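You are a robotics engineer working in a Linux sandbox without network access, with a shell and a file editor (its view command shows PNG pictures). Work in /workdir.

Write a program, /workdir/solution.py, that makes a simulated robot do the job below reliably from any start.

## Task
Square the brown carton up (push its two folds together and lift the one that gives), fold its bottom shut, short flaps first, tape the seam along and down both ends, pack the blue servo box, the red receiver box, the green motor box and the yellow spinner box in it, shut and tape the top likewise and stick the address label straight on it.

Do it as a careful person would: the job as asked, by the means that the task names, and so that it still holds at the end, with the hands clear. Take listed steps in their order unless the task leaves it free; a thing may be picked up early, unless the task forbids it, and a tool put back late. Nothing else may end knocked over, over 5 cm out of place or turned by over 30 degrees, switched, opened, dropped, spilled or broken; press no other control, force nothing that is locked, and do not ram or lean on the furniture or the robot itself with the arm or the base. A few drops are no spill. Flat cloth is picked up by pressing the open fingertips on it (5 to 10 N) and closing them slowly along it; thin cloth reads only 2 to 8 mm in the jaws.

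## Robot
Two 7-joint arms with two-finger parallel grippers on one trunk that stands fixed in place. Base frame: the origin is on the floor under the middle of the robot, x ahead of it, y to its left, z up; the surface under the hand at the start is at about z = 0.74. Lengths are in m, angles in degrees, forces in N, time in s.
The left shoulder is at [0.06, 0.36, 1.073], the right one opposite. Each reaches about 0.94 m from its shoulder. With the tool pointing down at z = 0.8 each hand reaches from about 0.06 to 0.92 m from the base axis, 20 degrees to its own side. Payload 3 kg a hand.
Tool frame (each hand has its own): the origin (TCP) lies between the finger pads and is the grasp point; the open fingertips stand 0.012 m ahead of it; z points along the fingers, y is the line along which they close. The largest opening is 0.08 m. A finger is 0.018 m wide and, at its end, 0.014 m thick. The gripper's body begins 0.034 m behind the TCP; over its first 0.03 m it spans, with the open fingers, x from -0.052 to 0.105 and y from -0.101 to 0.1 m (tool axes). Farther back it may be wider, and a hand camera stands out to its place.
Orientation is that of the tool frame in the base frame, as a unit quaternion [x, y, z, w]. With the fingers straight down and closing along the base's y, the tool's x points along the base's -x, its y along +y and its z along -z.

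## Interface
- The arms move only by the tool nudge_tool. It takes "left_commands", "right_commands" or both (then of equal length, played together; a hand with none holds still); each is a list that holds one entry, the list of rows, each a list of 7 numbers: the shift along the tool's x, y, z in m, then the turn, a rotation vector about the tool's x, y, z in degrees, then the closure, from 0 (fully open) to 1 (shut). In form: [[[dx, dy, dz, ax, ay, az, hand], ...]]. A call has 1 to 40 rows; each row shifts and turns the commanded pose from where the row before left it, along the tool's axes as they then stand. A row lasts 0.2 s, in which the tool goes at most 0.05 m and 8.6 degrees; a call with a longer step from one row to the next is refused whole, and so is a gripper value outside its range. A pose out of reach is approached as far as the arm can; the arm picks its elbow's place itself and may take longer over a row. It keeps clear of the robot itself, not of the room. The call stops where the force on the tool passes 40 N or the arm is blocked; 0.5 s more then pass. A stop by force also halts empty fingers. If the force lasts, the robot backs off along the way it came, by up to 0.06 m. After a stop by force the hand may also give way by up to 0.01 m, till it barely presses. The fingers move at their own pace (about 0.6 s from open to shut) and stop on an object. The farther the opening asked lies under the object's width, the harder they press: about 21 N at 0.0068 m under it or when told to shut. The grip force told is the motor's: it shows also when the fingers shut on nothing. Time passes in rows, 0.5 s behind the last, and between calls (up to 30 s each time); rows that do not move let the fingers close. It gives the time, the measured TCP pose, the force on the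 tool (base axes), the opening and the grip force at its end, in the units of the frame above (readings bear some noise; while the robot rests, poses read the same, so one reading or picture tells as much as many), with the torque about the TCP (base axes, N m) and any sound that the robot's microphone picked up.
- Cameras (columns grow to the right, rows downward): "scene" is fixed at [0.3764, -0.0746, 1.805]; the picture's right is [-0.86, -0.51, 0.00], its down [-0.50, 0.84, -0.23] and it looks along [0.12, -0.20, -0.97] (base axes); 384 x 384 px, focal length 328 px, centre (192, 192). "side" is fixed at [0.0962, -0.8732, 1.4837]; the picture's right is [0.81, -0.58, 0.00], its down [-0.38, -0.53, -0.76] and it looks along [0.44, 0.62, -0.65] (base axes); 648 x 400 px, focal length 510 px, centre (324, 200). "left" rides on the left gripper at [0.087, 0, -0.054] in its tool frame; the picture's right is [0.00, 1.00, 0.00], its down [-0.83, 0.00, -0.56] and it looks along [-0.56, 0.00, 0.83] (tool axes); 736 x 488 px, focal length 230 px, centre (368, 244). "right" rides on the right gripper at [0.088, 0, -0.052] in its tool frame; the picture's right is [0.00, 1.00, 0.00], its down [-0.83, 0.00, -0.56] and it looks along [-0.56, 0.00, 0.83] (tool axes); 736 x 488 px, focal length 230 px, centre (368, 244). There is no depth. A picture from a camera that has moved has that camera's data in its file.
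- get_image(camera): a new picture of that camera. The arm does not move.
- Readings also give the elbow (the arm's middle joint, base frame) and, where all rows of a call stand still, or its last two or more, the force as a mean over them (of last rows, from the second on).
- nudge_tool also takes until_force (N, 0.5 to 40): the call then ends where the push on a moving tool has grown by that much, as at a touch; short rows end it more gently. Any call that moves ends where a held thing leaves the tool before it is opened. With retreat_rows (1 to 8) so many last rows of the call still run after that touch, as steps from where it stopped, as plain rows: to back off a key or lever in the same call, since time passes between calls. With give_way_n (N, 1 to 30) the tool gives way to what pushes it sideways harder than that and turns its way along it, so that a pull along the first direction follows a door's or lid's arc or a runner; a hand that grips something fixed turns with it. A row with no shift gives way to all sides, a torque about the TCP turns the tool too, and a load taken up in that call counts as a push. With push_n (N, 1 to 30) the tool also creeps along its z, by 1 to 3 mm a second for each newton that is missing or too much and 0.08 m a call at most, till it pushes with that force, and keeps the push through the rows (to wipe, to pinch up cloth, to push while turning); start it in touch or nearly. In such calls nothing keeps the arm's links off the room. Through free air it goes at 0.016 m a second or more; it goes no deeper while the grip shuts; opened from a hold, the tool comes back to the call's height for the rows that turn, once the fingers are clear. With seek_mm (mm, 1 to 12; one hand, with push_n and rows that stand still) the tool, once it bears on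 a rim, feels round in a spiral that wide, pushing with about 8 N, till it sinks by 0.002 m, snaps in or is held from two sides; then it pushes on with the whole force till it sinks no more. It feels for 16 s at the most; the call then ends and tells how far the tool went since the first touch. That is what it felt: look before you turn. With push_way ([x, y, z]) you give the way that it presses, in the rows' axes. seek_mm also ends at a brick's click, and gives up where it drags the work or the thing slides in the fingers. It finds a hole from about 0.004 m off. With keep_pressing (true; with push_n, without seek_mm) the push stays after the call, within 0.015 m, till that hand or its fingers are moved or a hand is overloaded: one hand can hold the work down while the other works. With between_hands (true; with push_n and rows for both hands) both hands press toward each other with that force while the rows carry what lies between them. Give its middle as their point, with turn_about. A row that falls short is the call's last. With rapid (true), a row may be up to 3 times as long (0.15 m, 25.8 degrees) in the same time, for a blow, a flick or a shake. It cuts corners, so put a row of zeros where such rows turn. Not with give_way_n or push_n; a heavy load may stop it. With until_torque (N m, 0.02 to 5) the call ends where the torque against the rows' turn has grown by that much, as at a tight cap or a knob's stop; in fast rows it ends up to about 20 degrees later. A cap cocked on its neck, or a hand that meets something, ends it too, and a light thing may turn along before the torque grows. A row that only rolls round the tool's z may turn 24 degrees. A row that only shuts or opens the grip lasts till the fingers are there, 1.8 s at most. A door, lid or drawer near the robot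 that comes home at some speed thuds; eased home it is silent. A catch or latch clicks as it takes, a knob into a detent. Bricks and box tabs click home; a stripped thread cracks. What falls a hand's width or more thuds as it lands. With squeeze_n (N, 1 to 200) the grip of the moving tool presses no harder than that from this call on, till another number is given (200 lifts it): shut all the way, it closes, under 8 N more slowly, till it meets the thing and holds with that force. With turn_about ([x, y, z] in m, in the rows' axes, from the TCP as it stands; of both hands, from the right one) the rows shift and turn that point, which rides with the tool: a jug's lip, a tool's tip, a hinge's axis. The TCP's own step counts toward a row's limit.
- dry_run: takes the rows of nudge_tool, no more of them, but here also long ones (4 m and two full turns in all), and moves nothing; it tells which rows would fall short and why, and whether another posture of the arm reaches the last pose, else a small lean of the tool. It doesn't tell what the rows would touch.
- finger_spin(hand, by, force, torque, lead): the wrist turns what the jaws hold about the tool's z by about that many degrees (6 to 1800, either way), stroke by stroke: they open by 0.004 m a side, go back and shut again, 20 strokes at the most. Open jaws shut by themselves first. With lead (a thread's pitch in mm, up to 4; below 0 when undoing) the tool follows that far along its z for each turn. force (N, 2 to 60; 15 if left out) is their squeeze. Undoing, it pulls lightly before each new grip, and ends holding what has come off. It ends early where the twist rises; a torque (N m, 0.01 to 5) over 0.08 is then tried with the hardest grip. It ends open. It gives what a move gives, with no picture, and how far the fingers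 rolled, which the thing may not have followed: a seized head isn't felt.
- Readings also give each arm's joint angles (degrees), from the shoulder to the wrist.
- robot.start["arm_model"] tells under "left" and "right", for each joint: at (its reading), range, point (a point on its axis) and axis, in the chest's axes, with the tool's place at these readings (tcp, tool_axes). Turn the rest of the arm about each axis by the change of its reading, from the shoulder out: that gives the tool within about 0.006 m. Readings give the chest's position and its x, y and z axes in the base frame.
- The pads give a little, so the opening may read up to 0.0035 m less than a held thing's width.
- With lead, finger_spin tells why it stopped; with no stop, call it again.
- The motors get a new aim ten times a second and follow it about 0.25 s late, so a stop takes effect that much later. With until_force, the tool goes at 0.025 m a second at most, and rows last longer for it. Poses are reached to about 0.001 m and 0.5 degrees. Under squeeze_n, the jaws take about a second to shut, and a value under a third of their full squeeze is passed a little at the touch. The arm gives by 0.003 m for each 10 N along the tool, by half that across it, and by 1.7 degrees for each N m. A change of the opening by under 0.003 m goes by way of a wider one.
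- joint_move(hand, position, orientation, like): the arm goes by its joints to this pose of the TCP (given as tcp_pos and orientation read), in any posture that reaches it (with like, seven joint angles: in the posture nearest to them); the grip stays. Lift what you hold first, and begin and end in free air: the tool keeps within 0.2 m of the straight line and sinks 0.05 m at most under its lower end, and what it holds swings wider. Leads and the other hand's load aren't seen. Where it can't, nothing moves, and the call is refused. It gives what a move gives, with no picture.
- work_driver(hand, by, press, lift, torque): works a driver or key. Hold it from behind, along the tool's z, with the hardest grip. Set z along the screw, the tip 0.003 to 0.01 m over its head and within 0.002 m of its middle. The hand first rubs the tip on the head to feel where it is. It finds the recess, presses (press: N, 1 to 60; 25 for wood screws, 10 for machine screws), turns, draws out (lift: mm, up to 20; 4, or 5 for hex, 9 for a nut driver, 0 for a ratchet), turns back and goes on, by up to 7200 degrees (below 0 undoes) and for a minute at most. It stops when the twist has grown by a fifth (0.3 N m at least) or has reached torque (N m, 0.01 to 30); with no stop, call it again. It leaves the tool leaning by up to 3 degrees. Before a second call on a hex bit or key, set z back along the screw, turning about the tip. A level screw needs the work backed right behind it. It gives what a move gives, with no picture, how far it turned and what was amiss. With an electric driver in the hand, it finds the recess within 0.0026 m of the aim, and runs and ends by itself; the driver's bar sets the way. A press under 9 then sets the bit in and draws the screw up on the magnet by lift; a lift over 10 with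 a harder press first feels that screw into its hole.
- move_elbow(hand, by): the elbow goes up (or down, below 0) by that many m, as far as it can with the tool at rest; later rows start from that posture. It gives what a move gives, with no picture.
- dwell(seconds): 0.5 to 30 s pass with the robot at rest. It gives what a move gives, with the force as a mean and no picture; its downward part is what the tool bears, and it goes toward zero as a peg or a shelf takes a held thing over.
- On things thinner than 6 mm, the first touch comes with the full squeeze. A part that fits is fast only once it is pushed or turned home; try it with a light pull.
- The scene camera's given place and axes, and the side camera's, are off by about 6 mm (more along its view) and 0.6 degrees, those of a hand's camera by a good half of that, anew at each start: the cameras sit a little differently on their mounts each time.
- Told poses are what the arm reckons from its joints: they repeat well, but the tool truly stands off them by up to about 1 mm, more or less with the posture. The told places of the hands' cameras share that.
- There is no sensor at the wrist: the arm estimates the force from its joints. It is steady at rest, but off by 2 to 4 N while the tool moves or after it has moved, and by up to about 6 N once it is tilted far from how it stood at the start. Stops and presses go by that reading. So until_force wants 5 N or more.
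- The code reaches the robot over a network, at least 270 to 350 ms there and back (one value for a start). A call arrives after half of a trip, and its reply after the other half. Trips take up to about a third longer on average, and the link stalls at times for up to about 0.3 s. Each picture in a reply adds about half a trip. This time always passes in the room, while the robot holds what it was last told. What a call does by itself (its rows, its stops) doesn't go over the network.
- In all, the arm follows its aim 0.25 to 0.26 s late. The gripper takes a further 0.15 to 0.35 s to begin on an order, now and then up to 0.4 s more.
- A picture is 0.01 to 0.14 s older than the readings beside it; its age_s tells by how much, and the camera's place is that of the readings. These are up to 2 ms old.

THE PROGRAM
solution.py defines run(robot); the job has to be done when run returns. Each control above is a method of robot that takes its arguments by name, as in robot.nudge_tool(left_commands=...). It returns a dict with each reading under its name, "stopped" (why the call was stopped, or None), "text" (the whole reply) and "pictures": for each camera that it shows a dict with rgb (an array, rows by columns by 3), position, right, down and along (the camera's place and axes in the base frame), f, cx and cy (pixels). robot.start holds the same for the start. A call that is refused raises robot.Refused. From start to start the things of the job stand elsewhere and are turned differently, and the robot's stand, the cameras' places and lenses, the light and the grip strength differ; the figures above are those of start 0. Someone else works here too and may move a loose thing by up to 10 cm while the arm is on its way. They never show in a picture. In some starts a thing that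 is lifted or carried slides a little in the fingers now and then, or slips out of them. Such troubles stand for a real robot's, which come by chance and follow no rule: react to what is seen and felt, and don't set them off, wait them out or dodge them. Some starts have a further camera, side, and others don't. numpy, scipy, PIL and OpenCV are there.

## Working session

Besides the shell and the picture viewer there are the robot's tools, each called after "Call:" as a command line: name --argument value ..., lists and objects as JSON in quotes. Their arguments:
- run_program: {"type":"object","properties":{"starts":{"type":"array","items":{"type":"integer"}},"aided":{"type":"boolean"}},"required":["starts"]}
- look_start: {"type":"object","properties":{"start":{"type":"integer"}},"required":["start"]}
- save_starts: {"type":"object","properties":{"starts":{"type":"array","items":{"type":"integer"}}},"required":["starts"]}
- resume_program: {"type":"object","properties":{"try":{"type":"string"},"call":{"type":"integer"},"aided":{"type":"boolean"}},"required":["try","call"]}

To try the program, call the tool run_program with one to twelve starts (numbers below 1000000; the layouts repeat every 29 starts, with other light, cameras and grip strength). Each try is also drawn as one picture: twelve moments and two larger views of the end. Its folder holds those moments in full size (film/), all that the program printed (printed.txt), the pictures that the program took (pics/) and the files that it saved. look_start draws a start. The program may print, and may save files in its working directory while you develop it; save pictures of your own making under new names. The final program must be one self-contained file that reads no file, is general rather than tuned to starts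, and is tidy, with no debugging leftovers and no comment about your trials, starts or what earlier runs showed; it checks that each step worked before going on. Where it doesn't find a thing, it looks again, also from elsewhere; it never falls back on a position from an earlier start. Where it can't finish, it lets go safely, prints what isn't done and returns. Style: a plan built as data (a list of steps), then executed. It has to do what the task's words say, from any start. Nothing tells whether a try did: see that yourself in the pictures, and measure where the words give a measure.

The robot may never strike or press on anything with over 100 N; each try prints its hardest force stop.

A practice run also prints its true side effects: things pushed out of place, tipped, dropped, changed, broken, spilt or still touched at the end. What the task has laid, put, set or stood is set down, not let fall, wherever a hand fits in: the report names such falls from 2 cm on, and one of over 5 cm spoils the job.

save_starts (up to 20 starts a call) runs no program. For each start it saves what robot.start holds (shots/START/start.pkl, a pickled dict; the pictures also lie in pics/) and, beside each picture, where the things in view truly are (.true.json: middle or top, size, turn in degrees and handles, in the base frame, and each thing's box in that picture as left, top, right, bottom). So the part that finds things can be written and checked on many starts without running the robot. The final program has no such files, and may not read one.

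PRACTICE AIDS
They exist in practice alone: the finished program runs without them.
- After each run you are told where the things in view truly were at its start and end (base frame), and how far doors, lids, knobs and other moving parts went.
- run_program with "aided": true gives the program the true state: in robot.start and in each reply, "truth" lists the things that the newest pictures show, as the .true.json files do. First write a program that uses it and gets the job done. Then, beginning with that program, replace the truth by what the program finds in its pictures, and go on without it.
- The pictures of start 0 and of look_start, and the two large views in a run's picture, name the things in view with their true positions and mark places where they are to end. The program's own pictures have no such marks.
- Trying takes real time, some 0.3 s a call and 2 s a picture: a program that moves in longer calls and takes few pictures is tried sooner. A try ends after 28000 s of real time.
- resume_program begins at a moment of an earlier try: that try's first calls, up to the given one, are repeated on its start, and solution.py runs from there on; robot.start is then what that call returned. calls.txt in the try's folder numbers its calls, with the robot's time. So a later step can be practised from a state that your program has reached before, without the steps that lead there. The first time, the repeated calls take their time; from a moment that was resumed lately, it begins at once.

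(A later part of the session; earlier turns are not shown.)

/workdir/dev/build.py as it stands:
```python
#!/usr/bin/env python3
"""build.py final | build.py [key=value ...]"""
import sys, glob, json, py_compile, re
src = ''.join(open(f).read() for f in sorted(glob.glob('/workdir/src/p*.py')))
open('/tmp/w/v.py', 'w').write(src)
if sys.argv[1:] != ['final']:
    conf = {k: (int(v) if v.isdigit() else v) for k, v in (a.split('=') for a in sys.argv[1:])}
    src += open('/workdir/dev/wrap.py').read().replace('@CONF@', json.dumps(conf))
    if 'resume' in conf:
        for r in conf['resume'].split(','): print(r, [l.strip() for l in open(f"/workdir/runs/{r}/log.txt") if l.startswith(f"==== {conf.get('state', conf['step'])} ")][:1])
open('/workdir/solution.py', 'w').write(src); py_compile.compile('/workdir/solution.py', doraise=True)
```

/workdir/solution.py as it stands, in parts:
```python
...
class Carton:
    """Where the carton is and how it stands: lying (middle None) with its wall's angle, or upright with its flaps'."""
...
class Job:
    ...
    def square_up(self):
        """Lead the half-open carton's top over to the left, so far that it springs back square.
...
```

```bash
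cd /workdir; python3 dev/build.py final; cp solution.py /tmp/w/final_108.py; sed -E 's/ q[-0-9,]{15,}//g' runs/108_start234/log.txt | cut -c1-150 | head -30; diff /tmp/w/final_104.py solution.py | grep -c '^[<>]'; grep -n "open(\|pickle\|truth\|import os\|import sys\|json" solution.py; grep -n "print(" solution.py; python3 -c "
import importlib.util as u; s=u.spec_from_file_location('s','solution.py'); m=u.module_from_spec(s); s.loader.exec_module(m); print(len(m.PLAN), m.ATTEMPTS, m.run)"; wc -l solution.py; awk 'length>140' solution.py | wc -l; grep -n "#" solution.py | grep -iv "^[0-9]*:# ---\|^[0-9]*:    # ----" | cut -c1-170; cat runs/104_start233/printed.txt runs/104_start257/printed.txt
```

```text
==== 4 square it up after call 63 cpu 0
[64] nudge take_folds:1676 t155 |L 521,-176,855 F1,0,1 w0.0 |R 518,-529,911 F-2,1,-1 w79.6
   FIT card 519,-304 -0.9 q0.67 d -1,-0 -0.4
[67] nudge take_folds:1678 t158 |L 521,-177,762 F-0,-0,1 w0.0 |R 518,-529,820 F-0,-0,0 w79.6
[68] nudge take_folds:1679 t161 |L 521,-190,754 F-0,-0,0 w0.0 |R 517,-511,812 F-1,1,-1 w79.7
[69] nudge square_up:1731 t167 |L 522,-184,760 F1,8,2 w0.0 |R 519,-411,899 F-1,-9,6 w80.1
[70] nudge press_upright:1714 t169 |R 521,-397,898 F-1,-16,18 w80.3
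[71] nudge press_upright:1713 t171 |R 519,-393,908 F0,-10,2 w80.0
[72] nudge press_upright:1714 t172 |R 521,-397,898 F-2,-17,17 w80.3
[73] nudge press_upright:1713 t174 |R 520,-393,908 F-0,-10,3 w80.0
[74] nudge press_upright:1714 t175 |R 521,-396,897 F-2,-17,18 w80.3
[75] nudge press_upright:1717 t177 |R 519,-408,894 F0,-2,2 w80.0
[76] nudge press_upright:1718 t178 |L 522,-185,772 F-1,2,1 w0.0
[77] nudge press_upright:1719 t180 |R 518,-392,898 F-1,-3,2 w80.0
[78] nudge press_upright:1720 t182 |R 519,-381,895 F-3,-4,12 w80.0
[79] nudge square_up:1733 t185 |L 522,-46,972 F1,0,-0 w0.0
[80] nudge square_up:1734 t191 |R 519,-305,851 F-2,-2,8 w79.8
[81] dwell square_up:1735 t195 |L 522,-46,972 F2,1,2 w0.0 |R 519,-305,851 F-2,-2,9 w79.8
[82] nudge square_up:1737 t200 |R 519,-403,961 F0,-1,-1 w79.6
[83] nudge see_carton:1516 t206 |L 476,-195,1031 F0,0,0 w80.0 |R 564,-419,1030 F0,1,-0 w79.6
   SEE 519,-299 y-0.0 a89 sk0 q0.73
   peak 25 
==== 5 stand it bottom up after call 85 cpu 1
[86] nudge stand_up:1749 t213 |L 519,-146,975 F2,0,2 w0.0 |R 519,-456,976 F1,-2,2 w0.0
   FIT card 517,-299 -0.3 q0.69 d -2,1 -0.2
[89] nudge stand_up:1751 t216 |L 520,-169,854 F2,1,1 w0.0 |R 519,-432,854 F1,-0,1 w0.0
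[90] nudge stand_up:1752 t218 |L 521,-175,855 F0,10,1 w0.0 |R 520,-428,855 F-1,-9,1 w0.0
[91] nudge stand_up:1753 t221 |L 521,-180,950 F0,9,-0 w0.0 |R 520,-425,951 F1,-10,1 w0.0
[92] nudge stand_up:1754 t226 |L 582,-187,950 F1,10,1 w0.0 |R 580,-433,950 F0,-10,1 w0.0
[93] nudge stand_up:1756 t228 |L 583,-187,889 F1,10,2 w0.0 |R 580,-434,889 F1,-12,0 w0.0
32
2185:        print(f"While trying to {name}: {trouble}")
2203:        print("Not done: " + "; ".join(step.name for step in PLAN[index:]))
2205:        print("The carton is packed, taped and labelled.")
26 7 <function run at 0x7f9f39feb100>
2205 solution.py
0
25:# The carton: half length and width to the walls' middles, heights over its middle, and the skew that its flaps allow.
39:# The label and its feeder, about the label's middle, x pointing into the feeder.
43:# The tape gun about its roller, x pointing away from the handle and y toward the roll.
47:# How it lies, as (roll, pitch, height of the roller): on its proper side, on the other one, or on its back.
65:# A pose is (position, rotation matrix). A site is (x, y, yaw in degrees) on the table.
399:# How much a colour (red-green, green-blue, light; relative to the table) looks like each thing.
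565:# Shapes: each is a list of convex pieces, given by their corners in the frame of the thing's site.
1337:# Where the hands wait, and the arms' joint angles there.
1340:# For taping the right shoulder is turned, to keep clear of the gun's handle. For labelling the elbow is up, clear of the left arm.
1344:# Opening the flat carton: the raised wall's angle and how far each hand pushes its fold in. The fold gives only if it is
1345:# pushed at its crease, so each new attempt pushes at another height.
1349:# The tape gun's way, in stretches. Each has the roller's stations as (x beyond the carton's end, z over its top, pitch),
1350:# a pace, and perhaps the push (x, z) with which the carton should bear the roller at its end.
1369:# Up the far end the roller dabs the tape on, since the grip yields under a steady push in that direction.
1372:# Where the left camera looks at the carton from, as (x, y, height over it); the right one stands opposite.
1419:                arms.shift("right", Y * -0.06)  # The arm is cramped at the trunk, and gets free sideways.
1550:        if strain(hand, *box.pose(grasp, grasp.askew)) > -0.02:  # At full stretch the wrist needs all its range.
2006:        if self.carton.middle == ON_FLAPS:  # The left fingers have drawn the left wall along.
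2145:# After a setback, the work goes back by so many steps.
While trying to pack the yellow spinner box: stopped in row 15 (right hand): the held thing left the tool; the commanded pose is now the measured one
The carton is packed, taped and labelled.
While trying to pack the red receiver box: stopped in row 3 (right hand): the held thing left the tool; the commanded pose is now the measured one
While trying to tape the top: the tape doesn't cover the seam and both ends
The carton is packed, taped and labelled.
```

```bash
cd /tmp/w; cat > t209.py <<'E'
import importlib.util as u, numpy as np
def load(f,n):
    s=u.spec_from_file_location(n,f); m=u.module_from_spec(s); s.loader.exec_module(m); return m
def flat(o):
    if isinstance(o,dict): return [x for k in sorted(o) for x in flat(o[k])]
    if isinstance(o,(list,tuple)): return [x for e in o for x in flat(e)]
    return [0.0] if isinstance(o,str) else list(np.ravel(o).astype(float))
def trace(m,forces):
    T=[]; F=list(forces)
    class A:
        def move(s,**k):
            T.append(flat(k))
            if 'right' in k and len(k['right'])==3: s.f=F.pop(0) if F else -4
        def pair(s,*a,**k): T.append(flat([a,k]))
        def shift(s,*a,**k): T.append(flat([a,k]))
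        def wait(s,t): T.append([t])
        def force(s,h): return np.array([0,s.f,10.])
    j=object.__new__(m.Job); j.arms=A(); j.carton=m.Carton((0.52,-0.31,-2),None,[24]); j.take_folds=lambda p:T.append(flat(p)); j.see_carton=lambda:None
    j.square_up(); return T+[flat(j.carton.site)]
a,b=load('/tmp/w/final_104.py','a'),load('/workdir/solution.py','b')
for F in ([-4],[-15,-4],[-15,-15,-4]): print(F, trace(a,F)==trace(b,F), len(trace(b,F)))
E
python3 t209.py; cmp /workdir/solution.py /tmp/w/final_108.py && echo same; tail -22 /workdir/solution.py
```

```text
[-4] True 8
[-15, -4] True 10
[-15, -15, -4] True 12
same
    except (Trouble, robot.Refused, ValueError, IndexError, cv2.error) as trouble:
        print(f"While trying to {name}: {trouble}")
        return False


def run(robot):
    job, index, settled, setbacks = Job(robot), 0, True, [0] * len(PLAN)
    while index < len(PLAN) and max(setbacks) < ATTEMPTS:
        step = PLAN[index]
        if not settled:
            settled = attempt(robot, "find the things again", job.recover)
            setbacks[index] += not settled
        elif attempt(robot, step.name, step.action, job, *step.arguments):
            index += 1
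        else:
            setbacks[index] += 1
            index, settled = index - step.back, False
    if index < len(PLAN):
        attempt(robot, "let go", job.let_go)
        print("Not done: " + "; ".join(step.name for step in PLAN[index:]))
    else:
        print("The carton is packed, taped and labelled.")
```

View /workdir/runs/104_start257/film.png

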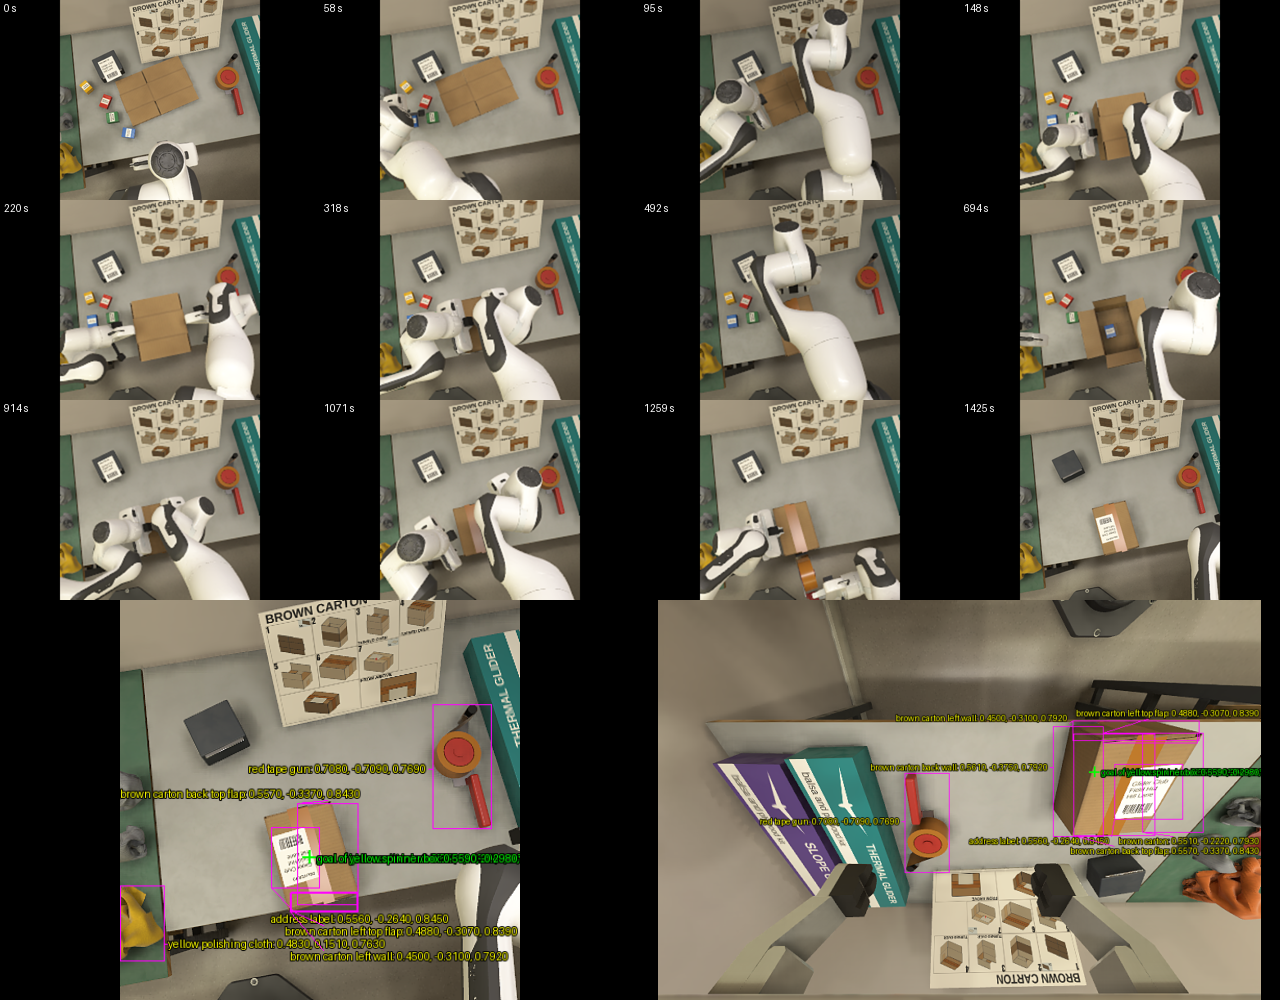

